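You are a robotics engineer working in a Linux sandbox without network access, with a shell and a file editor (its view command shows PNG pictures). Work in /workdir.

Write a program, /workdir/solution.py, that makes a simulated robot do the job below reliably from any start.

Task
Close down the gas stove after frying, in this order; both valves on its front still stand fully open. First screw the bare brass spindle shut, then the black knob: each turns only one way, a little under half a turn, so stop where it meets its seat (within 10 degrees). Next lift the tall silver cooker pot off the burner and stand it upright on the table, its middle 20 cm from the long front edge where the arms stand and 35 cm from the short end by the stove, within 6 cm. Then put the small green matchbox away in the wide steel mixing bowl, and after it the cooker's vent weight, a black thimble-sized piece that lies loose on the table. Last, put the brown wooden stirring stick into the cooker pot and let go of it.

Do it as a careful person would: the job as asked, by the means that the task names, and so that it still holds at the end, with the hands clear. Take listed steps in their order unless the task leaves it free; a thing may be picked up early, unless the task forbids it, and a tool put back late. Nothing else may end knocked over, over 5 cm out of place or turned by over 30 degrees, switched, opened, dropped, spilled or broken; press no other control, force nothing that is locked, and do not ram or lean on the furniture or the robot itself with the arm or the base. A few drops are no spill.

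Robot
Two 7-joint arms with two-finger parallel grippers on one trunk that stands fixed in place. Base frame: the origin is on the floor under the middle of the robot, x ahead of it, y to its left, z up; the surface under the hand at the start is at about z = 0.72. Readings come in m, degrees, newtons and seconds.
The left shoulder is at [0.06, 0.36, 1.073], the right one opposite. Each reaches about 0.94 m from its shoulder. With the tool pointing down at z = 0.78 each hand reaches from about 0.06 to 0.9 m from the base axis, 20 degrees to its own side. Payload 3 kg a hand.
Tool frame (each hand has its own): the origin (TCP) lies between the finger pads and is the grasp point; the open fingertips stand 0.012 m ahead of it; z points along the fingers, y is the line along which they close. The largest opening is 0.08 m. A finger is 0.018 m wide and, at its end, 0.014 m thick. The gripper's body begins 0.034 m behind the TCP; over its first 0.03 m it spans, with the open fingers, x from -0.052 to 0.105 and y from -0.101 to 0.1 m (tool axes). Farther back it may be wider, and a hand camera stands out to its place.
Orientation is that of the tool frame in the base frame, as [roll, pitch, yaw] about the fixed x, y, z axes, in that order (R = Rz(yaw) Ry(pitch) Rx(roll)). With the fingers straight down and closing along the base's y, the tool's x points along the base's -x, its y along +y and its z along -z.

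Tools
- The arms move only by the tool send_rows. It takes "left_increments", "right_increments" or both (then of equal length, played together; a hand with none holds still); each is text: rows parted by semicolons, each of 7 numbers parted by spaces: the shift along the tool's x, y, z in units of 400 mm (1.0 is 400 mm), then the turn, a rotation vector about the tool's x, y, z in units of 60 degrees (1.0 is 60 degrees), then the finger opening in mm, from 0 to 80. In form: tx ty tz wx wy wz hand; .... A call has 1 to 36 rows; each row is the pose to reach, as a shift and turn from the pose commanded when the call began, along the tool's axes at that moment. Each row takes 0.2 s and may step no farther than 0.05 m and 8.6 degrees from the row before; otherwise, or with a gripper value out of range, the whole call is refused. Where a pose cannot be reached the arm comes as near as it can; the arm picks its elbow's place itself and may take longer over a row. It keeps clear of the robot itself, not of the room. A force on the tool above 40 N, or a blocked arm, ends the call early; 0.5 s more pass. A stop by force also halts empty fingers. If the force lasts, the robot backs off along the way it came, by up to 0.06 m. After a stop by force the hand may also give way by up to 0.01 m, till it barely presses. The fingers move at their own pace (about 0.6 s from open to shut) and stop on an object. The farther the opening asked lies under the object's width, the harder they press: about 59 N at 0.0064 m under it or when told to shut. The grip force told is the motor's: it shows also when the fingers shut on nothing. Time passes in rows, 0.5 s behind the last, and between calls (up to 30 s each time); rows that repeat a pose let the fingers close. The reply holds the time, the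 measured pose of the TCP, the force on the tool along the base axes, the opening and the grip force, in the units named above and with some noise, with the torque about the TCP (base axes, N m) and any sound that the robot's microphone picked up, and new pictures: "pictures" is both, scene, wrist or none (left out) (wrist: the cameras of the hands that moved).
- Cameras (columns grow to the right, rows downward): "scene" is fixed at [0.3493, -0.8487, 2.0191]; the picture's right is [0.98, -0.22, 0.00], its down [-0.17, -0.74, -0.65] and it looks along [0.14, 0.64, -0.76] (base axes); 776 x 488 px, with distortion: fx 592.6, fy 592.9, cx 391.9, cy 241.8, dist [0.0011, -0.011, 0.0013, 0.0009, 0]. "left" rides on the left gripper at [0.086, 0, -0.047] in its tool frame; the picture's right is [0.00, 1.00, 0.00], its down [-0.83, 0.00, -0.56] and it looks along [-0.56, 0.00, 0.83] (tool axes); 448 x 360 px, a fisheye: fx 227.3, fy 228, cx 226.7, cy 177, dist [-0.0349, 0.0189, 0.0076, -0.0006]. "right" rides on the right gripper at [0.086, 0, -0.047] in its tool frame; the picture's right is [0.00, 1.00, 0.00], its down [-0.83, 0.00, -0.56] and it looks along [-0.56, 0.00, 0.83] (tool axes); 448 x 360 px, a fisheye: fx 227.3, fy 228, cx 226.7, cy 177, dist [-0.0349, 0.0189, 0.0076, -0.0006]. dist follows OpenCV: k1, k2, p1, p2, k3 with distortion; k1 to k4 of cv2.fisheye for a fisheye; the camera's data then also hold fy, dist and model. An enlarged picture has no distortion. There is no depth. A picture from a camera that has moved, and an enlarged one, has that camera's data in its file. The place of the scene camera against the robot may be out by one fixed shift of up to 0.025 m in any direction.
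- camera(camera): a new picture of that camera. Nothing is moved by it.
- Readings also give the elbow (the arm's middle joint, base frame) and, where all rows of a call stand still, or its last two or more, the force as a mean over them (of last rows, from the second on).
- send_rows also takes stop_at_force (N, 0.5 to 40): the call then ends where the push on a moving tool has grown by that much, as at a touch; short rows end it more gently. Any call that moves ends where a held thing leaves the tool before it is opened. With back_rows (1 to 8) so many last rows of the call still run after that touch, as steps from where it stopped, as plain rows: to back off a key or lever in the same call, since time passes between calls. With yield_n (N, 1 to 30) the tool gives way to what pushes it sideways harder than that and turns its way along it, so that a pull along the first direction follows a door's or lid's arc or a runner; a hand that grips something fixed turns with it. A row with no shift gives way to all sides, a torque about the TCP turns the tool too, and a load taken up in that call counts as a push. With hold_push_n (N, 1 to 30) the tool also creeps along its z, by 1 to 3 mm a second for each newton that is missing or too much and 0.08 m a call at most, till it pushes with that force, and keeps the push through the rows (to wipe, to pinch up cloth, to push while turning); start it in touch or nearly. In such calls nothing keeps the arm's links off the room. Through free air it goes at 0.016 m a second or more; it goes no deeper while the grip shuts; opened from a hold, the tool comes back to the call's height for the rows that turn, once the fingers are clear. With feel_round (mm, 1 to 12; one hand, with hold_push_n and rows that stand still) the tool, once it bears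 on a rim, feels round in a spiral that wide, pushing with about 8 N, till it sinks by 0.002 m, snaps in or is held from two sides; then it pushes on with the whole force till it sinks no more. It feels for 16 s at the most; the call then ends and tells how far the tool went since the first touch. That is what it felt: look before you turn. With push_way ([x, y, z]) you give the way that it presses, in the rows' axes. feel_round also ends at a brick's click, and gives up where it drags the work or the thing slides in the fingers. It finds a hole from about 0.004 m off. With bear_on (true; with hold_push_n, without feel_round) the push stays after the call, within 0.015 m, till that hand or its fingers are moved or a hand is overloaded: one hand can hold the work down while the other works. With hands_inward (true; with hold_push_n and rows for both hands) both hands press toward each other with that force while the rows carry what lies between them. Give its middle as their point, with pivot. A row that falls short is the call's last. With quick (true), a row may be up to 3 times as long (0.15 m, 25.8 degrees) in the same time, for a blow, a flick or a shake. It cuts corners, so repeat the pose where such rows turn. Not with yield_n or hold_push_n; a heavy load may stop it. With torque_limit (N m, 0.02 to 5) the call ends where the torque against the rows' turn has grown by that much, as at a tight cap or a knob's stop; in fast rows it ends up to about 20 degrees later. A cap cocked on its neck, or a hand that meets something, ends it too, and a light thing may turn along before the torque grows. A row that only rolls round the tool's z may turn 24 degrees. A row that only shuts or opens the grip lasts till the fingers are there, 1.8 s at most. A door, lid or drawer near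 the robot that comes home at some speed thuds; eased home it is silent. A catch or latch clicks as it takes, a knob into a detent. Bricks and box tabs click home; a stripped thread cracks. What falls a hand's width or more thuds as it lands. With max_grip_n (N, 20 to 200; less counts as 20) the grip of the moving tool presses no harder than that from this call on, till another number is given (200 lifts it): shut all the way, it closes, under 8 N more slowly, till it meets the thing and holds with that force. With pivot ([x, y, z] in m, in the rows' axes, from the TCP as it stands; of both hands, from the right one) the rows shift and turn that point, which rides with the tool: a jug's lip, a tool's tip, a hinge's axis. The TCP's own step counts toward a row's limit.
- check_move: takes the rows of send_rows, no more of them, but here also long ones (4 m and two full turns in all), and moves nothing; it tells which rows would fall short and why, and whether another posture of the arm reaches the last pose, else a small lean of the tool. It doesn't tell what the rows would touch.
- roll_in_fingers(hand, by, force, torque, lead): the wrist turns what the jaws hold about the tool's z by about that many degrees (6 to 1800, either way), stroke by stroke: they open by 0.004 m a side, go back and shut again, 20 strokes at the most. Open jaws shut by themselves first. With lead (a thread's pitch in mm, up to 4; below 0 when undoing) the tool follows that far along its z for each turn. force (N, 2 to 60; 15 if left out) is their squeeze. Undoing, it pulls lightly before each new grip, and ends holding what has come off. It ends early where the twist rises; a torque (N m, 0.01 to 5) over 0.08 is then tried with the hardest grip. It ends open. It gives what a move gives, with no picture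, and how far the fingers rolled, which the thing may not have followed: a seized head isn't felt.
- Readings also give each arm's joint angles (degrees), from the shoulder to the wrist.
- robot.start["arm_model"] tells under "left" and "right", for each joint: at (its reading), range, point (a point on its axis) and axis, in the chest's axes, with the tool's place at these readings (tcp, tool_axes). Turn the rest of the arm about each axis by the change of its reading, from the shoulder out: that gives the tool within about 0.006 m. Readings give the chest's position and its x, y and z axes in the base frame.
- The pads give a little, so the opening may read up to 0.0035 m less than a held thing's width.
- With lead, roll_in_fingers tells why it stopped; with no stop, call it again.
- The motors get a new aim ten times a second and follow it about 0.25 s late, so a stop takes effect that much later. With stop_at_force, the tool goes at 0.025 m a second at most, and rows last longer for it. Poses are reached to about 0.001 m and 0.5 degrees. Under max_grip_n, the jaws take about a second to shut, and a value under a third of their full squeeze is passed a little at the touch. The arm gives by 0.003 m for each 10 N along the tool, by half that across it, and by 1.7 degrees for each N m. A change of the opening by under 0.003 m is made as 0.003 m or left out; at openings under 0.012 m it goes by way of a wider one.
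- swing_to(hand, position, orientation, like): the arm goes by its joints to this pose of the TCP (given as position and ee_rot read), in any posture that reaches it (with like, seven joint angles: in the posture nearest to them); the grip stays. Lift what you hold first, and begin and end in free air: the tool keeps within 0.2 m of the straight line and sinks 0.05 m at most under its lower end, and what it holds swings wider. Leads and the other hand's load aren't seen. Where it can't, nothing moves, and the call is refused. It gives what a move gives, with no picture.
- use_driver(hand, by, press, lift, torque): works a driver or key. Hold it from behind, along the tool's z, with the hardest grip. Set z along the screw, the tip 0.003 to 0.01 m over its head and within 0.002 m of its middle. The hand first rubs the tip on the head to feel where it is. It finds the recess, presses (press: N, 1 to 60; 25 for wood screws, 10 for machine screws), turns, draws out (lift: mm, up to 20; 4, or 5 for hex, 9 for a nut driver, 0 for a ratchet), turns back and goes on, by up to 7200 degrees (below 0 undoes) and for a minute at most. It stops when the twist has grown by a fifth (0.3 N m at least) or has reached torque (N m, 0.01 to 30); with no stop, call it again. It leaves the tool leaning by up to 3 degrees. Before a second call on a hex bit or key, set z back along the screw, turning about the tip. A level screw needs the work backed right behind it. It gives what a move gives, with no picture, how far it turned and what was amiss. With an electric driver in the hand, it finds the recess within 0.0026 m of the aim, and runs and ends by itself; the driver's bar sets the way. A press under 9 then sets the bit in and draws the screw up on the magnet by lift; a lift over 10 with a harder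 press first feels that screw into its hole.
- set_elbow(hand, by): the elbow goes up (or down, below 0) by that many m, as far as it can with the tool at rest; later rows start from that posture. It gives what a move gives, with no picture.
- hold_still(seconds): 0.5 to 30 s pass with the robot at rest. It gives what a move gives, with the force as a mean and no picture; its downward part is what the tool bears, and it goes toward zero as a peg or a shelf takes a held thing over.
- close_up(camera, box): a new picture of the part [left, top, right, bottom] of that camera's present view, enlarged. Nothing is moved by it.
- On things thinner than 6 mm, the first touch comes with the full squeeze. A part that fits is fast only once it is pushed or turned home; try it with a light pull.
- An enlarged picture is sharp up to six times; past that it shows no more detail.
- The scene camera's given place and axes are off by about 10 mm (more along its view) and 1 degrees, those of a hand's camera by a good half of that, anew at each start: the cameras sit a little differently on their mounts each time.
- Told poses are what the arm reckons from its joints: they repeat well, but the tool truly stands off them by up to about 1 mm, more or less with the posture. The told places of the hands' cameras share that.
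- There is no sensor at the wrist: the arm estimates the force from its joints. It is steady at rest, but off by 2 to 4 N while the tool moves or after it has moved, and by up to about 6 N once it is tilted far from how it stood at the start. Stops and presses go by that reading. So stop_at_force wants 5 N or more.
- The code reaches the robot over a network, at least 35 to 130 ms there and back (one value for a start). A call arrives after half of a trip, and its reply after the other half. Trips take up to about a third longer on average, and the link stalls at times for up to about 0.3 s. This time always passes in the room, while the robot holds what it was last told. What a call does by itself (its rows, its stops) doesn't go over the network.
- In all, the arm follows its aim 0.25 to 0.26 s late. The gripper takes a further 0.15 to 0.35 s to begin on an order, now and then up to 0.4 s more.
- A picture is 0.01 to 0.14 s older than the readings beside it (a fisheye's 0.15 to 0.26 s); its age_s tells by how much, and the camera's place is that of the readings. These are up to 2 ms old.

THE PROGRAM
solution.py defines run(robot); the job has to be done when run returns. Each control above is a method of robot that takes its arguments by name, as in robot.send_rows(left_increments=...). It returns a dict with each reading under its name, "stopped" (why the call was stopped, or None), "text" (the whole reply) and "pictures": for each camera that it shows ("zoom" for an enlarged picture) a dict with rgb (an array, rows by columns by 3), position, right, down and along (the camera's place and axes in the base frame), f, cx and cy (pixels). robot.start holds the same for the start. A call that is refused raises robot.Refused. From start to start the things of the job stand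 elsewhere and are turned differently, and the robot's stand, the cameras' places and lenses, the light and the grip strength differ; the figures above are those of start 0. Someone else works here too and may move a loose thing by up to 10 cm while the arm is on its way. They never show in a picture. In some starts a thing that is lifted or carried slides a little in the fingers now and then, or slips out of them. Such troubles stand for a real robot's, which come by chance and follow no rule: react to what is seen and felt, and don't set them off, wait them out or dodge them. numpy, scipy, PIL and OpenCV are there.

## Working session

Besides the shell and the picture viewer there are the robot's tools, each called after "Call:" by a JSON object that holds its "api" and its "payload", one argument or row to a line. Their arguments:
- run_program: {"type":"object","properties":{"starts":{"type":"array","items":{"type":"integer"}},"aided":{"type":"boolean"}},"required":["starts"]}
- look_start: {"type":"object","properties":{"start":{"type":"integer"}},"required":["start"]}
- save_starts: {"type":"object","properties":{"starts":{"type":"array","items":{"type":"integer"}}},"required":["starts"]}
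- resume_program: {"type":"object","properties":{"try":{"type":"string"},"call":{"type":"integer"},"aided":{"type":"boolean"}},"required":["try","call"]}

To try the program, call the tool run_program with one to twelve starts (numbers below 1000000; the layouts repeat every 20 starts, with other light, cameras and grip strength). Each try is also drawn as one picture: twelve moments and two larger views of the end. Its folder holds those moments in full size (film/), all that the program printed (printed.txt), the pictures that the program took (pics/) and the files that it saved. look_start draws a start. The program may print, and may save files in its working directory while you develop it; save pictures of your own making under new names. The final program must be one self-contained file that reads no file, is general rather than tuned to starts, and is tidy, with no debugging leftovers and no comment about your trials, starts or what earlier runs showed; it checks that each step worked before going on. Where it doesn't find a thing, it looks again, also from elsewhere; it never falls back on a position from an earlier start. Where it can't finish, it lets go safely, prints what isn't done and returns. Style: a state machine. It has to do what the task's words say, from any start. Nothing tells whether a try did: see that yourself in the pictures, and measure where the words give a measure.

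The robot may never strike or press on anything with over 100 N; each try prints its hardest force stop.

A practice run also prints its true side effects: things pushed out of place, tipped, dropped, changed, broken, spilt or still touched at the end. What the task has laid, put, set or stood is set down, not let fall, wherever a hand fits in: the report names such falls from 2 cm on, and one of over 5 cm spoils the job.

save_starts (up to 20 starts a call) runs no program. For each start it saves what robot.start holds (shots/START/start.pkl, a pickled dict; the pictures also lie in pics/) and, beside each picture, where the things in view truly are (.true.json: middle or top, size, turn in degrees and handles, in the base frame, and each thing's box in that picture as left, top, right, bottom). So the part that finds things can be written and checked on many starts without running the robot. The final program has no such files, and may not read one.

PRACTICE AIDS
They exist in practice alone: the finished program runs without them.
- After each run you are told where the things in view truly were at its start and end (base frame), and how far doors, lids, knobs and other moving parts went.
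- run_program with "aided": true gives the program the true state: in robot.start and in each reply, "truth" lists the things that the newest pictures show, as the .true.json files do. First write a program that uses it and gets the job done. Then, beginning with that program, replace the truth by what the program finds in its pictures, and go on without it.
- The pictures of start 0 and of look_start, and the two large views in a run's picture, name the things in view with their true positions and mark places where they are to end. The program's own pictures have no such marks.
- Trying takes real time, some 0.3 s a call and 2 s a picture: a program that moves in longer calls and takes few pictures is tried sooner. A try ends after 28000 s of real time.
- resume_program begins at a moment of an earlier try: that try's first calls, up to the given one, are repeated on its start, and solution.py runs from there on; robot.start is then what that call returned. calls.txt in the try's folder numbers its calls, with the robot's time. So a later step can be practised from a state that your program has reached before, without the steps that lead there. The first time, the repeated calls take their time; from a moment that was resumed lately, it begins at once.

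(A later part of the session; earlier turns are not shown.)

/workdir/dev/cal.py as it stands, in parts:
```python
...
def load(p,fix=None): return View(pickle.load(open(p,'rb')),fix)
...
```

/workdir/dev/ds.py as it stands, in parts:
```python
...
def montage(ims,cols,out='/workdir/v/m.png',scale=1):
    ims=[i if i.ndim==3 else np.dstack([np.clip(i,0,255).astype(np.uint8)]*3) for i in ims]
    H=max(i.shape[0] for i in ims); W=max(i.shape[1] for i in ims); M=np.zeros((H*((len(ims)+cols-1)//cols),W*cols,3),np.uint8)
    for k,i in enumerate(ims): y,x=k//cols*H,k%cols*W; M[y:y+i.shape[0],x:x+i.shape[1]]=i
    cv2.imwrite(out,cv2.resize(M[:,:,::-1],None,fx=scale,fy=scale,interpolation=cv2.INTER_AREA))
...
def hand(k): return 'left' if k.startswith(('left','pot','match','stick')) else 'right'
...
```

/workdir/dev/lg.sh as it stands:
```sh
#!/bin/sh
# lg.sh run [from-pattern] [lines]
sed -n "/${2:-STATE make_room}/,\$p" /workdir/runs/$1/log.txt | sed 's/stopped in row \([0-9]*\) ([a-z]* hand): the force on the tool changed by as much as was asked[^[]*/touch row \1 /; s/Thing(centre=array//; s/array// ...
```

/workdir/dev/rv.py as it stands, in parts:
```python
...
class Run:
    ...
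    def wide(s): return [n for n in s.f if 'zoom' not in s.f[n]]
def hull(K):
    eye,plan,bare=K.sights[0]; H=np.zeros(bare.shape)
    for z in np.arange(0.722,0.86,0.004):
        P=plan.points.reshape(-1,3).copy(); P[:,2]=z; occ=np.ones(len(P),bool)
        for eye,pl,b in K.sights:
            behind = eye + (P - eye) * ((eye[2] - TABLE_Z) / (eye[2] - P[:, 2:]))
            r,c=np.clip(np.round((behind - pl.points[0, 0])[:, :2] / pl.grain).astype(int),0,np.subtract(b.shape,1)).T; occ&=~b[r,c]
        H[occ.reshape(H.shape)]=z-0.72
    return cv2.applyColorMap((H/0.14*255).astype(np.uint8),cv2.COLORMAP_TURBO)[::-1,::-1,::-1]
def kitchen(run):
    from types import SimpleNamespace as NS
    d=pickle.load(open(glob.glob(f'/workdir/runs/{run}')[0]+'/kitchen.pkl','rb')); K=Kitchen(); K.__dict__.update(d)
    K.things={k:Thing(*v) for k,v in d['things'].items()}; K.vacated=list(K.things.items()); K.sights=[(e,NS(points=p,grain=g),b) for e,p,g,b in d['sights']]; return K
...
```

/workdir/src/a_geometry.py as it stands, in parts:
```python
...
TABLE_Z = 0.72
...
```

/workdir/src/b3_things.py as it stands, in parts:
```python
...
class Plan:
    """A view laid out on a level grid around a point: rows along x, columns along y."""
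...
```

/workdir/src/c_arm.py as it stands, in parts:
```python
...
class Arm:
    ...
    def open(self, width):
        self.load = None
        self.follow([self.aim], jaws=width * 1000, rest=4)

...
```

Call:
{"api": "run_program", "payload": {
  "starts": [18,3,101,105,0,11]
}}

```text
start 18: the program ran to its end; ended at 535 s after 350 calls; force stops 0; side effects: none; picture: runs/049_start18/film.png
truly, at the start (base frame, m): brass gas spindle middle [0.661, 0.272, 0.795], turned to 160.0 degrees (shut 0.0, open 160.0); black gas knob middle [0.661, -0.092, 0.795], turned to 160.0 degrees (shut 0.0, open 160.0); pressure cooker pot middle [0.833, 0.253, 0.913], turned -90.0 degrees; cooking table top [0.535, -0.316, 0.72], turned -90.0 degrees; matchbox middle [0.572, 0.228, 0.727], turned -42.0 degrees; steel mixing bowl middle [0.28, -0.371, 0.751], turned 90.0 degrees; cooker vent weight middle [0.469, -0.473, 0.729], turned 102.0 degrees; wooden stirring stick middle [0.452, 0.157, 0.724], turned -94.0 degrees; power key middle [0.694, -0.147, 0.898], slid to -0.0 (shut 0.0, open 0.002); plus key middle [0.703, -0.107, 0.9], slid to -0.0 (shut 0.0, open 0.002); blue jar lid middle [0.598, -0.189, 0.838], turned -90.0 degrees; minus key middle [0.709, -0.017, 0.9], slid to -0.0 (shut 0.0, open 0.002); egg middle [0.823, -0.102, 0.927], turned 169.0 degrees; egg middle [0.83, -0.048, 0.927], turned 22.0 degrees; turmeric jar middle [0.598, -0.189, 0.781], turned -90.0 degrees
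truly, at the end (base frame, m): brass gas spindle middle [0.661, 0.272, 0.795], turned to 0.0 degrees (shut 0.0, open 160.0); black gas knob middle [0.661, -0.092, 0.795], turned to 0.0 degrees (shut 0.0, open 160.0); pressure cooker pot middle [0.376, 0.074, 0.788], turned -90.0 degrees; cooking table top [0.535, -0.316, 0.72], turned -90.0 degrees; matchbox middle [0.276, -0.361, 0.731], turned -75.0 degrees; steel mixing bowl middle [0.28, -0.371, 0.751], turned 90.0 degrees; cooker vent weight middle [0.469, -0.473, 0.729], turned 102.0 degrees; wooden stirring stick middle [0.429, 0.374, 0.724], turned 0.0 degrees
truly, parts that move: brass gas spindle turns from 0 (shut) to 160 (open) degrees: 160 at the start, -0 to 160 on the way, 0 at the end; black gas knob turns from 0 (shut) to 160 (open) degrees: 160 at the start, -0 to 160 on the way, 0 at the end; power key slides from 0 (shut) to 2 (open) mm: -0 at the start, -0 to -0 on the way, -0 at the end; plus key slides from 0 (shut) to 2 (open) mm: -0 at the start, -0 to -0 on the way, -0 at the end; minus key slides from 0 (shut) to 2 (open) mm: -0 at the start, -0 to -0 on the way, -0 at the end; matchbox tray slides from 0 (shut) to 36 (open) mm: 0 at the start, 0 to 0 on the way, 0 at the end
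weight: the fingers do not get down to the weight
weight: the fingers do not get down to the weight
weight: the fingers do not get down to the weight
weight: the fingers do not get down to the weight
weight: the fingers do not get down to the weight
weight: the fingers do not get down to the weight
weight: the fingers do not get down to the weight
weight: the fingers do not get down to the weight
not done: put the vent weight in the bowl
not done: put the stick in the pot

start 3: the program ran to its end; ended at 834 s after 752 calls; force stops 0; side effects: none; picture: runs/049_start3/film.png
truly, at the start (base frame, m): brass gas spindle middle [0.661, 0.272, 0.795], turned to 160.0 degrees (shut 0.0, open 160.0); black gas knob middle [0.661, -0.092, 0.795], turned to 160.0 degrees (shut 0.0, open 160.0); pressure cooker pot middle [0.833, 0.253, 0.913], turned -90.0 degrees; cooking table top [0.535, -0.316, 0.72], turned -90.0 degrees; matchbox middle [0.572, 0.228, 0.727], turned -42.0 degrees; steel mixing bowl middle [0.342, -0.322, 0.751], turned -109.0 degrees; cooker vent weight middle [0.477, -0.345, 0.729], turned -28.0 degrees; wooden stirring stick middle [0.388, 0.252, 0.724], turned 8.0 degrees; power key middle [0.694, -0.147, 0.898], slid to -0.0 (shut 0.0, open 0.002); plus key middle [0.703, -0.107, 0.9], slid to -0.0 (shut 0.0, open 0.002); blue jar lid middle [0.598, -0.189, 0.838], turned -90.0 degrees; minus key middle [0.709, -0.017, 0.9], slid to -0.0 (shut 0.0, open 0.002); egg middle [0.823, -0.102, 0.927], turned 169.0 degrees; egg middle [0.83, -0.048, 0.927], turned 22.0 degrees; turmeric jar middle [0.598, -0.189, 0.781], turned -90.0 degrees
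truly, at the end (base frame, m): brass gas spindle middle [0.661, 0.272, 0.795], turned to 0.0 degrees (shut 0.0, open 160.0); black gas knob middle [0.661, -0.092, 0.795], turned to 0.0 degrees (shut 0.0, open 160.0); pressure cooker pot middle [0.378, 0.072, 0.788], turned -93.0 degrees; cooking table top [0.535, -0.316, 0.72], turned -90.0 degrees; matchbox middle [0.342, -0.311, 0.731], turned -105.0 degrees; steel mixing bowl middle [0.342, -0.322, 0.751], turned -109.0 degrees; cooker vent weight middle [0.332, -0.347, 0.733], turned 47.0 degrees; wooden stirring stick middle [0.387, 0.374, 0.724], turned -1.0 degrees
truly, parts that move: brass gas spindle turns from 0 (shut) to 160 (open) degrees: 160 at the start, -0 to 160 on the way, 0 at the end; black gas knob turns from 0 (shut) to 160 (open) degrees: 160 at the start, -0 to 160 on the way, 0 at the end; power key slides from 0 (shut) to 2 (open) mm: -0 at the start, -0 to -0 on the way, -0 at the end; plus key slides from 0 (shut) to 2 (open) mm: -0 at the start, -0 to -0 on the way, -0 at the end; minus key slides from 0 (shut) to 2 (open) mm: -0 at the start, -0 to -0 on the way, -0 at the end; matchbox tray slides from 0 (shut) to 36 (open) mm: 0 at the start, 0 to 0 on the way, 0 at the end
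weight: no hand gets at the weight
weight: not found: weight
weight: no hand gets at the weight
weight: not found: weight
weight: no hand gets at the weight
weight: no hand gets at the weight
weight: no hand gets at the weight
weight: not found: weight
not done: put the vent weight in the bowl
not done: put the stick in the pot

start 101: the program ran to its end; ended at 572 s after 382 calls; force stops 0; side effects: none; picture: runs/049_start101/film.png
truly, at the start (base frame, m): brass gas spindle middle [0.661, 0.272, 0.795], turned to 160.0 degrees (shut 0.0, open 160.0); black gas knob middle [0.661, -0.092, 0.795], turned to 160.0 degrees (shut 0.0, open 160.0); pressure cooker pot middle [0.833, 0.253, 0.913], turned -90.0 degrees; cooking table top [0.535, -0.316, 0.72], turned -90.0 degrees; matchbox middle [0.572, 0.228, 0.727], turned -42.0 degrees; steel mixing bowl middle [0.332, -0.146, 0.751], turned 29.0 degrees; cooker vent weight middle [0.407, -0.288, 0.729], turned 47.0 degrees; wooden stirring stick middle [0.248, 0.229, 0.724], turned -34.0 degrees; blue jar lid middle [0.598, -0.189, 0.838], turned -90.0 degrees; power key middle [0.694, -0.147, 0.898], slid to -0.0 (shut 0.0, open 0.002)
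truly, at the end (base frame, m): brass gas spindle middle [0.661, 0.272, 0.795], turned to 0.0 degrees (shut 0.0, open 160.0); black gas knob middle [0.661, -0.092, 0.795], turned to 0.0 degrees (shut 0.0, open 160.0); pressure cooker pot middle [0.376, 0.077, 0.788], turned -91.0 degrees; cooking table top [0.535, -0.316, 0.72], turned -90.0 degrees; matchbox middle [0.324, -0.152, 0.731], turned -135.0 degrees; steel mixing bowl middle [0.332, -0.146, 0.751], turned 29.0 degrees; cooker vent weight middle [0.35, -0.165, 0.733], turned 92.0 degrees; wooden stirring stick middle [0.387, -0.501, 0.724], turned -180.0 degrees
truly, parts that move: brass gas spindle turns from 0 (shut) to 160 (open) degrees: 160 at the start, 0 to 160 on the way, 0 at the end; black gas knob turns from 0 (shut) to 160 (open) degrees: 160 at the start, -0 to 160 on the way, 0 at the end; power key slides from 0 (shut) to 2 (open) mm: -0 at the start, -0 to -0 on the way, -0 at the end; plus key slides from 0 (shut) to 2 (open) mm: -0 at the start, -0 to -0 on the way, -0 at the end; minus key slides from 0 (shut) to 2 (open) mm: -0 at the start, -0 to -0 on the way, -0 at the end; matchbox tray slides from 0 (shut) to 36 (open) mm: 0 at the start, 0 to 0 on the way, 0 at the end
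stick: the fingers do not get down to the stick
stick: the fingers do not get down to the stick
stick: the fingers do not get down to the stick
stick: the fingers do not get down to the stick
stick: the fingers do not get down to the stick
stick: the fingers do not get down to the stick
stick: the fingers do not get down to the stick
stick: the fingers do not get down to the stick
not done: put the stick in the pot

start 105: the program ran to its end; ended at 495 s after 340 calls; force stops 1, the hardest at 40 N; side effects: none; picture: runs/049_start105/film.png
truly, at the start (base frame, m): brass gas spindle middle [0.661, 0.322, 0.795], turned to 160.0 degrees (shut 0.0, open 160.0); black gas knob middle [0.661, -0.042, 0.795], turned to 160.0 degrees (shut 0.0, open 160.0); pressure cooker pot middle [0.833, 0.303, 0.913], turned -90.0 degrees; cooking table top [0.535, -0.266, 0.72], turned -90.0 degrees; matchbox middle [0.572, 0.278, 0.727], turned -42.0 degrees; steel mixing bowl middle [0.384, -0.086, 0.751], turned -21.0 degrees; cooker vent weight middle [0.207, -0.218, 0.729], turned 91.0 degrees; wooden stirring stick middle [0.283, 0.35, 0.724], turned 7.0 degrees; power key middle [0.694, -0.097, 0.898], slid to -0.0 (shut 0.0, open 0.002); plus key middle [0.703, -0.057, 0.9], slid to -0.0 (shut 0.0, open 0.002)
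truly, at the end (base frame, m): brass gas spindle middle [0.661, 0.322, 0.795], turned to 0.0 degrees (shut 0.0, open 160.0); black gas knob middle [0.661, -0.042, 0.795], turned to 0.0 degrees (shut 0.0, open 160.0); pressure cooker pot middle [0.376, 0.127, 0.788], turned -89.0 degrees; cooking table top [0.535, -0.266, 0.72], turned -90.0 degrees; matchbox middle [0.391, -0.088, 0.731], turned -44.0 degrees; steel mixing bowl middle [0.384, -0.086, 0.751], turned -21.0 degrees; cooker vent weight middle [0.355, -0.057, 0.733], turned -129.0 degrees; wooden stirring stick middle [0.372, 0.128, 0.77], turned -119.0 degrees
truly, parts that move: brass gas spindle turns from 0 (shut) to 160 (open) degrees: 160 at the start, -0 to 160 on the way, 0 at the end; black gas knob turns from 0 (shut) to 160 (open) degrees: 160 at the start, -0 to 160 on the way, 0 at the end; power key slides from 0 (shut) to 2 (open) mm: -0 at the start, -0 to -0 on the way, -0 at the end; plus key slides from 0 (shut) to 2 (open) mm: -0 at the start, -0 to -0 on the way, -0 at the end; minus key slides from 0 (shut) to 2 (open) mm: -0 at the start, -0 to -0 on the way, -0 at the end; matchbox tray slides from 0 (shut) to 36 (open) mm: 0 at the start, 0 to 0 on the way, 0 at the end

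start 0: the program ran to its end; ended at 1462 s after 790 calls; force stops 0; side effects: none; picture: runs/049_start0/film.png
truly, at the start (base frame, m): black gas knob middle [0.661, -0.092, 0.795], turned to 160.0 degrees (shut 0.0, open 160.0); pressure cooker pot middle [0.833, 0.253, 0.913], turned -90.0 degrees; cooking table top [0.535, -0.316, 0.72], turned -90.0 degrees; matchbox middle [0.572, 0.228, 0.727], turned -42.0 degrees; steel mixing bowl middle [0.272, -0.136, 0.751], turned 73.0 degrees; cooker vent weight middle [0.279, -0.287, 0.729], turned 101.0 degrees; wooden stirring stick middle [0.303, 0.286, 0.724], turned 175.0 degrees; plus key middle [0.703, -0.107, 0.9], slid to -0.0 (shut 0.0, open 0.002); power key middle [0.694, -0.147, 0.898], slid to -0.0 (shut 0.0, open 0.002); minus key middle [0.709, -0.017, 0.9], slid to -0.0 (shut 0.0, open 0.002); blue jar lid middle [0.598, -0.189, 0.838], turned -90.0 degrees; egg middle [0.824, -0.102, 0.927], turned 169.0 degrees; egg middle [0.83, -0.048, 0.927], turned 22.0 degrees
truly, at the end (base frame, m): brass gas spindle middle [0.661, 0.272, 0.795], turned to 0.0 degrees (shut 0.0, open 160.0); black gas knob middle [0.661, -0.092, 0.795], turned to 0.0 degrees (shut 0.0, open 160.0); pressure cooker pot middle [0.374, 0.073, 0.788], turned -91.0 degrees; cooking table top [0.535, -0.316, 0.72], turned -90.0 degrees; matchbox middle [0.273, -0.14, 0.731], turned -90.0 degrees; steel mixing bowl middle [0.272, -0.136, 0.751], turned 73.0 degrees; cooker vent weight middle [0.243, -0.131, 0.733], turned 160.0 degrees; wooden stirring stick middle [0.466, 0.293, 0.724], turned -59.0 degrees
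truly, parts that move: black gas knob turns from 0 (shut) to 160 (open) degrees: 160 at the start, -0 to 160 on the way, 0 at the end; plus key slides from 0 (shut) to 2 (open) mm: -0 at the start, -0 to -0 on the way, -0 at the end; power key slides from 0 (shut) to 2 (open) mm: -0 at the start, -0 to -0 on the way, -0 at the end; minus key slides from 0 (shut) to 2 (open) mm: -0 at the start, -0 to -0 on the way, -0 at the end; brass gas spindle turns from 0 (shut) to 160 (open) degrees: 160 at the start, -0 to 160 on the way, 0 at the end; matchbox tray slides from 0 (shut) to 36 (open) mm: 0 at the start, 0 to 0 on the way, 0 at the end
stick: the stick is not seen from close by
stick: the stick is not seen from close by
stick: the stick is not seen from close by
stick: the stick is not seen from close by
stick: the stick is not seen from close by
stick: the right arm was stopped (stopped in row 5 (right hand): the held thing left the tool; the commanded pose is now the measured one)
stick: there is no free place for the stick
stick: the stick does not go down into the pot
not done: put the stick in the pot

start 11: the program ran to its end; ended at 510 s after 316 calls; force stops 0; side effects: wooden stirring stick was let fall 2 cm into its place; picture: runs/049_start11/film.png
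truly, at the start (base frame, m): black gas knob middle [0.711, -0.092, 0.795], turned to 160.0 degrees (shut 0.0, open 160.0); pressure cooker pot middle [0.883, 0.253, 0.913], turned -90.0 degrees; cooking table top [0.585, -0.316, 0.72], turned -90.0 degrees; matchbox middle [0.622, 0.228, 0.727], turned -42.0 degrees; steel mixing bowl middle [0.337, -0.162, 0.751], turned -178.0 degrees; cooker vent weight middle [0.296, -0.315, 0.729], turned 159.0 degrees; wooden stirring stick middle [0.374, 0.159, 0.724], turned -102.0 degrees; power key middle [0.744, -0.147, 0.898], slid to -0.0 (shut 0.0, open 0.002); plus key middle [0.753, -0.107, 0.9], slid to -0.0 (shut 0.0, open 0.002); blue jar lid middle [0.648, -0.189, 0.838], turned -90.0 degrees; minus key middle [0.759, -0.017, 0.9], slid to -0.0 (shut 0.0, open 0.002); egg middle [0.873, -0.102, 0.927], turned 169.0 degrees; egg middle [0.88, -0.048, 0.927], turned 22.0 degrees; turmeric jar middle [0.648, -0.189, 0.781], turned -90.0 degrees; egg middle [0.925, -0.106, 0.927], turned -178.0 degrees; induction cooktop middle [0.882, -0.073, 0.872], turned -94.0 degrees
truly, at the end (base frame, m): brass gas spindle middle [0.711, 0.272, 0.795], turned to 0.0 degrees (shut 0.0, open 160.0); black gas knob middle [0.711, -0.092, 0.795], turned to 0.0 degrees (shut 0.0, open 160.0); pressure cooker pot middle [0.428, 0.066, 0.788], turned -96.0 degrees; cooking table top [0.585, -0.316, 0.72], turned -90.0 degrees; matchbox middle [0.334, -0.167, 0.731], turned -104.0 degrees; steel mixing bowl middle [0.337, -0.162, 0.751], turned -178.0 degrees; cooker vent weight middle [0.371, -0.166, 0.733], turned -67.0 degrees; wooden stirring stick middle [0.421, 0.064, 0.769], turned -90.0 degrees
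truly, parts that move: black gas knob turns from 0 (shut) to 160 (open) degrees: 160 at the start, -0 to 160 on the way, 0 at the end; power key slides from 0 (shut) to 2 (open) mm: -0 at the start, -0 to -0 on the way, -0 at the end; plus key slides from 0 (shut) to 2 (open) mm: -0 at the start, -0 to -0 on the way, -0 at the end; minus key slides from 0 (shut) to 2 (open) mm: -0 at the start, -0 to -0 on the way, -0 at the end; brass gas spindle turns from 0 (shut) to 160 (open) degrees: 160 at the start, -0 to 160 on the way, 0 at the end; matchbox tray slides from 0 (shut) to 36 (open) mm: 0 at the start, 0 to 0 on the way, 0 at the end
matchbox: the left arm was stopped (stopped in row 5 (left hand): the held thing left the tool; the commanded pose is now the measured one)
stick: the fingers missed the stick
```

```bash
cd /workdir && grep -h -A1 '  press' runs/049_*/log.txt | cut -c1-200; dev/lg.sh 049_start18 "STATE matchbox" 42 | cut -c1-170; echo; dev/lg.sh 049_start101 "STATE stick" 14 | cut -c1-170
```

```text
  press -11 0.0136 None [-33.2   2.5  18.6] [-0.3087 -3.297  -0.0654]
spindle 0 90.0
--
  press -2 0.0151 stopped in row 2 (left hand): the force on the tool passed its limit at 40 N (the readings are from after the stop); the commanded pose is now the measured one [-11.7  -0.7  11. ] [-
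short left [0.6287 0.3194 0.8148] [ 3.4  1.  -2.7] 0.3 [-1.7, 27.8, 8.7, 131.8, 28.4, 1.8, -16.4]
--
  press -11 0.0133 None [-29.6   1.4  20.9] [ 0.2573 -2.4879 -0.3161]
spindle 0 89.0
STATE matchbox
grasp matchbox left [0.5716 0.2253 0.7359] [(3.65, 'l', True), (4.93, 'l', False), (5.58, 'l', False)] -42 -15
spot left matchbox (([0.5714, 0.228 , 0.735 ]), 138) 
spot left matchbox (([0.5712, 0.2288, 0.735 ]), 138) 
stays 0.0008
down 0.0006 [-0.3  0.3  2.9]
shut 0.0357 0.036 [-0.4  0.4  3. ]
STATE matchbox
place matchbox [ 0.2792 -0.3626  0.7578] [1.89] -75 -15
spot left bowl (([ 0.2782, -0.37  ,  0.782 ]), 0) [0.79, 0.31, 0.25]
spot left bowl (([ 0.2792, -0.367 ,  0.782 ]), 0) [0.43, 0.15, 0.12]
stays 0.0032
lowered 0.0006 [-0.1 -0.6  1.6] 0.0357
STATE matchbox
spot left bowl (([ 0.2782, -0.369 ,  0.782 ]), 0) [0.83, 0.3, 0.28]
lies_in matchbox [(([-0.0031,  0.0083, -0.047 ]), 105)]
STATE weight
short left [0.24 0.66 1.18] [-3.9 -0.9  2.7] 0.1 [-145.3, 85.0, 136.3, 131.4, -51.9, 118.7, -1.5]
grasp weight right [ 0.4672 -0.4726  0.734 ] [(2.25, 'r', True), (2.27, 'r', False), (2.29, 'r', False)] -15 0
spot right weight (([ 0.4666, -0.473 ,  0.738 ]), 0) [1.4]
spot right weight (([ 0.4664, -0.4736,  0.738 ]), 0) [1.15]
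stays 0.0006
stop right touch row 9 [ 0.4669 -0.4728  0.7655] [-1.2  0.   3.3] 0.038
down 0.0315 [-1.2  0.   3.3]
SETBACK weight the fingers do not get down to the weight
STATE weight
grasp weight right [ 0.4666 -0.473   0.734 ] [(2.17, 'r', True), (2.18, 'r', False), (2.27, 'r', False)] 0 0
spot right weight (([ 0.4664, -0.474 ,  0.738 ]), 0) [1.48]
spot right weight (([ 0.4662, -0.4742,  0.738 ]), 0) [1.26]
stays 0.0003
stop right touch row 9 [ 0.4663 -0.4749  0.7661] [-1.8  0.4  1.9] 0.038
down 0.0321 [-1.8  0.4  1.9]
SETBACK weight the fingers do not get down to the weight
STATE weight
grasp weight right [ 0.4664 -0.474   0.734 ] [(2.17, 'r', True), (2.18, 'r', False), (2.32, 'r', False)] 0 0
spot right weight (([ 0.4662, -0.4736,  0.738 ]), 0) [1.45]
spot right weight (([ 0.4664, -0.4738,  0.738 ]), 0) [1.23]
stays 0.0003
stop right touch row 9 [ 0.4662 -0.4726  0.7659] [-1.5  0.5  3.1] 0.038
down 0.0319 [-1.5  0.5  3.1]
SETBACK weight the fingers do not get down to the weight
STATE weight

STATE stick
grasp stick right [ 0.4565 -0.501   0.734 ] [(1.28, 'r', True), (1.89, 'r', False), (2.58, 'r', False)] 0 0
spot right stick (([ 0.386 , -0.5019,  0.726 ]), 0) 
stays [0.0020787802306770587]
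stop right touch row 9 [ 0.4566 -0.5025  0.7647] [-5.2  0.  10.6] 0.0414
down 0.0307 [-5.2  0.  10.6]
SETBACK stick the fingers do not get down to the stick
STATE stick
grasp stick right [ 0.456  -0.5023  0.734 ] [(1.3, 'r', True), (1.89, 'r', False), (2.5, 'r', False)] 0 0
spot right stick (([ 0.385 , -0.5012,  0.726 ]), 0) 
stays [0.0010327695583805202]
stop right touch row 8 [ 0.4536 -0.5018  0.7654] [-0.7 -0.3  0.2] 0.0414
down 0.0314 [-0.7 -0.3  0.2]
SETBACK stick the fingers do not get down to the stick
```

```bash
cd /workdir && dev/lg.sh 049_start3 "STATE weight" 32 | grep -v '    cm' | cut -c1-170; echo; dev/lg.sh 049_start0 "STATE stick" 300 | grep -v '    cm' | (head -22; echo ...; tail -32) | cut -c1-150
```

```text
STATE weight
grasp weight right [ 0.4756 -0.3434  0.7359] [(2.63, 'r', True), (2.83, 'r', False), (2.85, 'r', False)] 0 15
spot right weight (([ 0.4746, -0.3446,  0.738 ]), 0) [1.14]
spot right weight (([ 0.4744, -0.345 ,  0.738 ]), 0) [1.35]
stays 0.0004
down 0.0008 [0.  0.5 2.1]
shut 0.0177 0.019 [0.  0.6 2.2]
STATE weight
place weight [ 0.3308 -0.3495  0.7578] [2.84] 75 15
spot right bowl (([ 0.34  , -0.3234,  0.782 ]), 0) [0.71, 0.18, 0.17]
spot right bowl None []
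stays None
place weight [ 0.3298 -0.3515  0.7578] [2.86] 75 15
spot right bowl (([ 0.341 , -0.3234,  0.782 ]), 0) [0.74, 0.18, 0.17]
spot right bowl None []
stays None
place weight [ 0.3308 -0.3515  0.7578] [2.84] 75 15
spot right bowl (([ 0.34  , -0.3234,  0.782 ]), 0) [0.73, 0.18, 0.17]
spot right bowl None []
stays None
place weight [ 0.3298 -0.3515  0.7578] [2.86] 75 15
spot right bowl (([ 0.342 , -0.3214,  0.782 ]), 0) [0.73, 0.17, 0.17]
lowered 0.0016 [ 1.2 -0.6  1.7] 0.0177
STATE weight
spot right bowl (([ 0.34  , -0.3214,  0.782 ]), 0) [0.83, 0.25, 0.17]
lies_in weight []
spot right bowl (([ 0.34  , -0.3214,  0.782 ]), 0) [0.79, 0.28, 0.16]
lies_in weight []
spot left weight None []
spot right weight None []
spot left weight (([0.6574, 0.055 , 0.738 ]), 0) [0.63]
STATE weight

STATE stick
grasp stick right [0.2347 0.2913 0.7359] [(0.52, 'r', False), (0.65, 'r', False), (1.52, 'r', False)] 174 -15
spot right stick None 
spot left stick (([0.3048, 0.2842, 0.726 ]), -6) 
grasp stick right [0.2351 0.2913 0.7359] [(0.52, 'r', False), (0.65, 'r', False), (1.52, 'r', False)] 174 -15
spot right stick None 
spot left stick (([0.3037, 0.2851, 0.726 ]), -6) 
grasp stick right [0.234  0.2922 0.7359] [(0.52, 'r', False), (0.65, 'r', False), (1.52, 'r', False)] 174 -15
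spot right stick None 
spot left stick (([0.3043, 0.284 , 0.726 ]), -6) 
grasp stick right [0.2347 0.2912 0.7359] [(0.52, 'r', False), (0.65, 'r', False), (1.52, 'r', False)] 174 -15
spot right stick None 
spot left stick (([0.3042, 0.2853, 0.726 ]), -6) 
grasp stick right [0.2346 0.2925 0.7359] [(0.52, 'r', False), (0.65, 'r', False), (1.52, 'r', False)] 174 -15
spot right stick None 
spot left stick (([0.3031, 0.285 , 0.726 ]), -6) 
grasp stick right [0.2335 0.2922 0.7359] [(0.52, 'r', False), (0.66, 'r', False), (1.52, 'r', False)] 174 -15
spot right stick None 
spot left stick (([0.305 , 0.2842, 0.726 ]), -6) 
grasp stick right [0.2354 0.2914 0.7359] [(0.52, 'r', False), (0.65, 'r', False), (1.52, 'r', False)] 174 -15
spot right stick None 
spot left stick (([0.3036, 0.2853, 0.726 ]), -6) 
...
grasp stick right [0.2473 0.2905 0.734 ] [(0.53, 'r', True), (0.61, 'r', False), (1.53, 'r', False)] 175 0
spot right stick (([0.3072, 0.2861, 0.726 ]), -5) 
stays [0.015995750162047014]
grasp stick right [0.2374 0.2923 0.734 ] [(0.52, 'r', True), (0.63, 'r', False), (1.52, 'r', False)] 175 0
spot right stick (([0.309 , 0.2854, 0.726 ]), -6) 
stays [0.016634220345904695]
grasp stick right [0.2393 0.2921 0.734 ] [(0.52, 'r', True), (0.64, 'r', False), (1.52, 'r', False)] 174 0
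spot right stick (([0.3096, 0.2856, 0.726 ]), -5) 
stays [0.019087906619908803]
grasp stick right [0.2399 0.2922 0.734 ] [(0.52, 'r', True), (0.63, 'r', False), (1.52, 'r', False)] 175 0
spot right stick (([0.3093, 0.2857, 0.726 ]), -5) 
down 0.0022 [ 0.5 -1.  -0.7]
touch 0.004 -0.7 4.7 0.7327
shut 0.0168 0.0165 [ 0.6 -0.8 -1.2]
STATE stick
place stick [0.3602 0.1147 0.8476] [1.35] 105 -40
stop right stopped in row 5 (right hand): the held thing left the tool; the commanded pose is now the measured one [0.24   0.2933 0.8821] [ 0.3  0.2 -
SETBACK stick the right arm was stopped (stopped in row 5 (right hand): the held thing left the tool; the commanded pose is now the measured one)
STATE stick
spot right pot (([0.376, 0.071, 0.855]), 0) [0.72, 0.21, 0.18]
lies_in stick []
spot right pot (([0.375, 0.07 , 0.855]), 0) [0.78, 0.49, 0.17]
lies_in stick []
spot left stick (([0.262 , 0.2759, 0.726 ]), 4) 
STATE stick
grasp stick right [0.1922 0.2704 0.7369] [(0.52, 'r', False), (0.54, 'r', False), (1.52, 'r', False)] 4 30
spot right stick (([0.261 , 0.2755, 0.726 ]), 5) 
stays [0.0032537356865308116]
down 0.0005 [-0.6 -1.8  0.5]
touch 0.003 0.5 6.2 0.7355
shut 0.0163 0.0165 [-0.5 -1.   0.4]
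STATE stick
```

```bash
cd /workdir && python3 - <<'E'
exec(open('dev/rv.py').read())
ims=[]
R=Run('049_start18'); K=kitchen('049_start18')
W=R.wide(); ims+= [R[W[-1]].rgb, R[W[-2]].rgb, cv2.resize(hull(K),(448,240))]
R=Run('049_start3')
z=[n for n in R.f if 'zoom' in R.f[n] and R.hand[n]=='right' and abs(R[n].position[2]-.962)<0.02 and n>300]; print(z)
ims+=[R[z[0]].rgb]
R=Run('049_start0')
z=[n for n in R.wide() if R.hand[n]=='right' and R[n].position[1]>0.2]; print(z)
ims+=[R[z[0]].rgb,R[z[-1]].rgb]
montage(ims,3)
E
```

```text
Traceback (most recent call last):
  File "<stdin>", line 4, in <module>
  File "<string>", line 26, in hull
ValueError: cannot reshape array of size 1 into shape (200,375)
```

View /workdir/v/m.png

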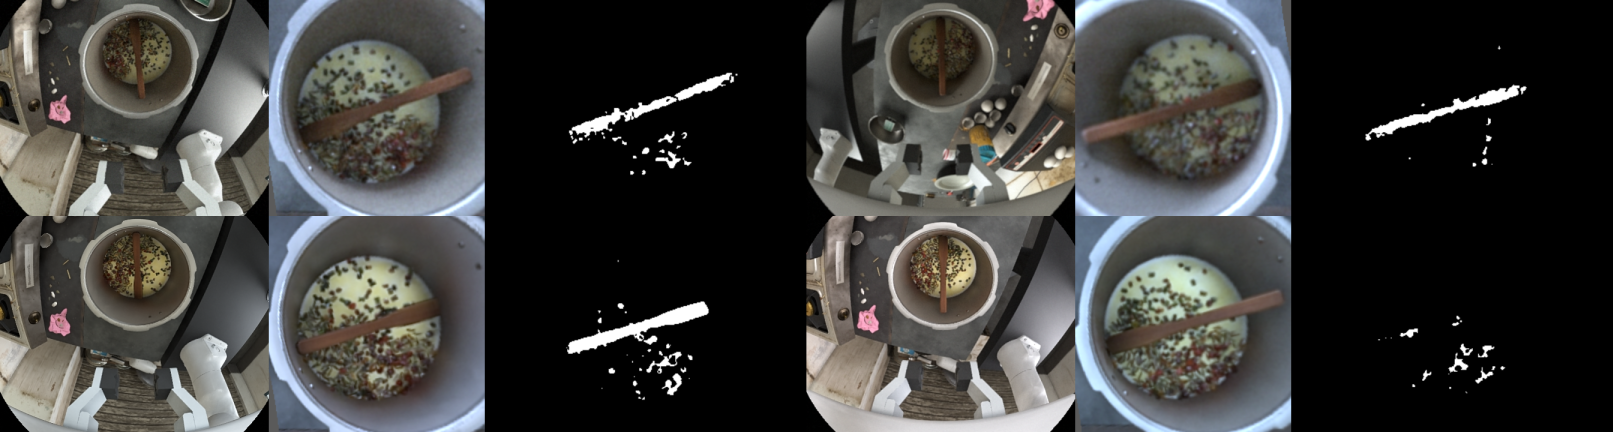

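```bash
cd /workdir && sed -i 's/P=plan.points.reshape(-1,3).copy()/P=(plan.points[0,0]+np.arange(H.shape[0])[:,None,None]*X*plan.grain+np.arange(H.shape[1])[:,None]*Y*plan.grain).reshape(-1,3)/' dev/rv.py && python3 - <<'E'
exec(open('dev/rv.py').read())
ims=[]
R=Run('049_start18'); K=kitchen('049_start18')
W=R.wide(); ims+= [R[W[-1]].rgb, R[W[-2]].rgb, cv2.resize(hull(K),(448,240))]
R=Run('049_start3')
z=[n for n in R.f if 'zoom' in R.f[n] and R.hand[n]=='right' and abs(R[n].position[2]-.962)<0.02 and n>300]; print(z)
ims+=[R[z[0]].rgb]
R=Run('049_start0')
z=[n for n in R.wide() if R.hand[n]=='right' and R[n].position[1]>0.2]; print(z)
ims+=[R[z[0]].rgb,R[z[-1]].rgb]
montage(ims,3)
E
```

```text
[310, 313, 436, 440, 574]
[274, 285, 296, 307, 318, 329, 340, 351, 362, 373, 384, 394, 405, 415, 427, 440, 450, 463, 475, 487, 498, 510, 520, 531, 541, 552, 562, 573, 583, 593, 605, 615, 626, 637, 649, 661, 664, 667, 671, 674, 678, 681, 685, 696, 720, 723, 731, 774]
```

View /workdir/v/m.png

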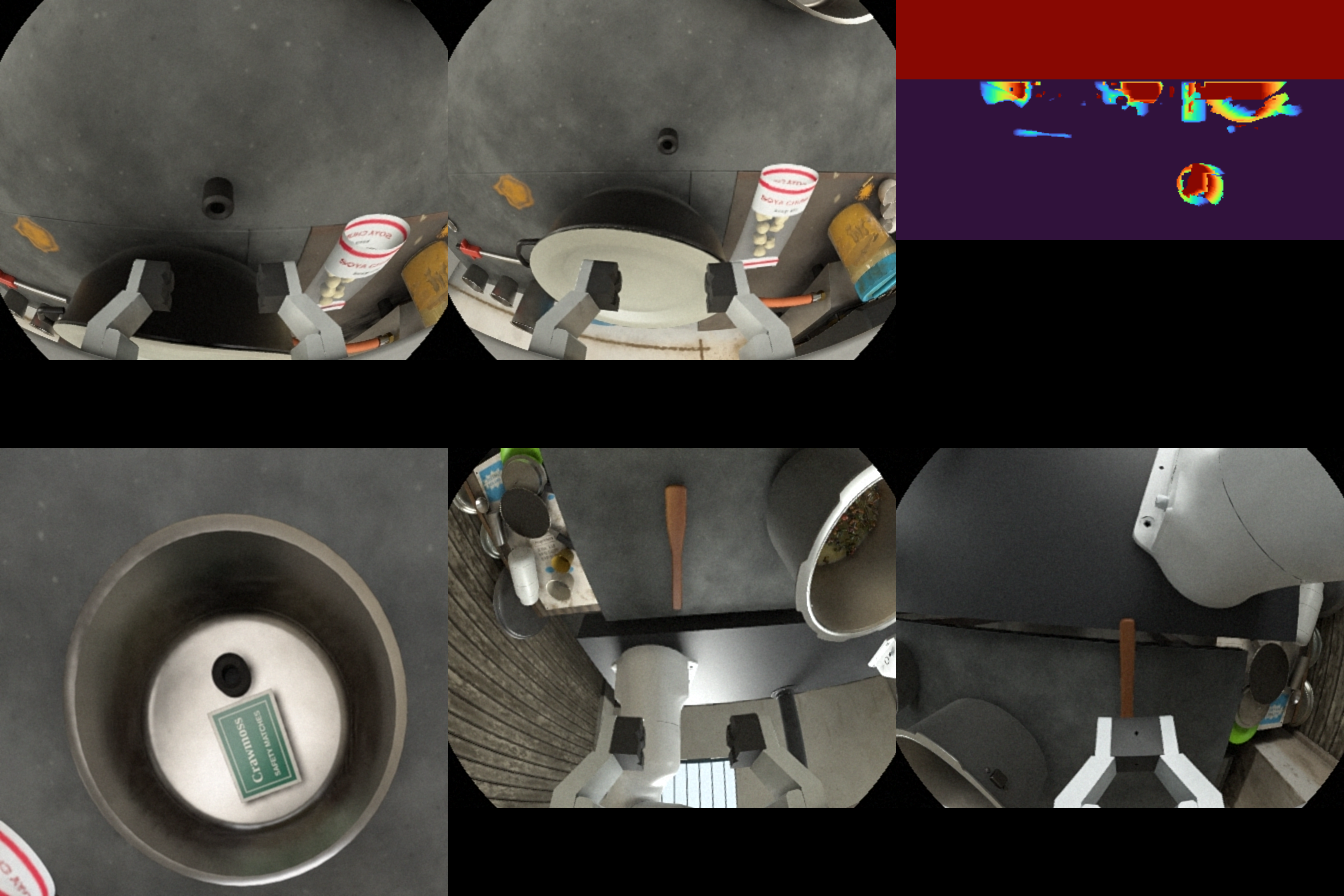

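```bash
cd /workdir && python3 - <<'E'
import json,glob,numpy as np
T={}
for f in glob.glob('shots/[0136]/pics/*.true.json')+glob.glob('shots/18/pics/*.true.json'):
    for t in json.load(open(f))['things']: T.setdefault(t['name'],t)
for k,t in T.items(): print(k,t.get('centre',t.get('top')),t.get('size'))
E
python3 - <<'E'
exec(open('/workdir/dev/rv.py').read())
R=Run('049_start18'); K=kitchen('049_start18')
W=[n for n in R.wide() if n>12][:10]
ims=[]
for n,(e,p,b) in zip([W[0],W[2],W[1],W[3]]+W[4:],K.sights):
    plan = Plan(R[n], np.array([0.5, -0.1, TABLE_Z]), (0.4, 0.75), 0.004)
    im=np.uint8(np.clip(plan.rgb*70,0,255))*plan.seen[...,None].astype(np.uint8); im[~b&plan.seen,0]=200
    ims.append(im[::-1,::-1][30:])
montage(ims,3,scale=1.3)
E
```

```text
brass gas spindle [0.661, 0.272, 0.795] None
black gas knob [0.661, -0.092, 0.795] None
pressure cooker pot [0.833, 0.253, 0.913] [0.22, 0.22, 0.135]
cooking table [0.535, -0.316, 0.72] [1.478, 0.704]
matchbox [0.572, 0.228, 0.727] [0.05, 0.036, 0.015]
steel mixing bowl [0.342, -0.322, 0.751] [0.146, 0.146, 0.062]
cooker vent weight [0.477, -0.345, 0.729] [0.019, 0.019, 0.018]
wooden stirring stick [0.388, 0.252, 0.724] [0.2, 0.024, 0.009]
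power key [0.694, -0.147, 0.898] None
plus key [0.703, -0.107, 0.9] None
blue jar lid [0.598, -0.189, 0.838] [0.081, 0.081, 0.028]
minus key [0.709, -0.017, 0.9] None
egg [0.823, -0.102, 0.927] [0.042, 0.042, 0.056]
turmeric jar [0.598, -0.189, 0.781] [0.085, 0.085, 0.122]
```

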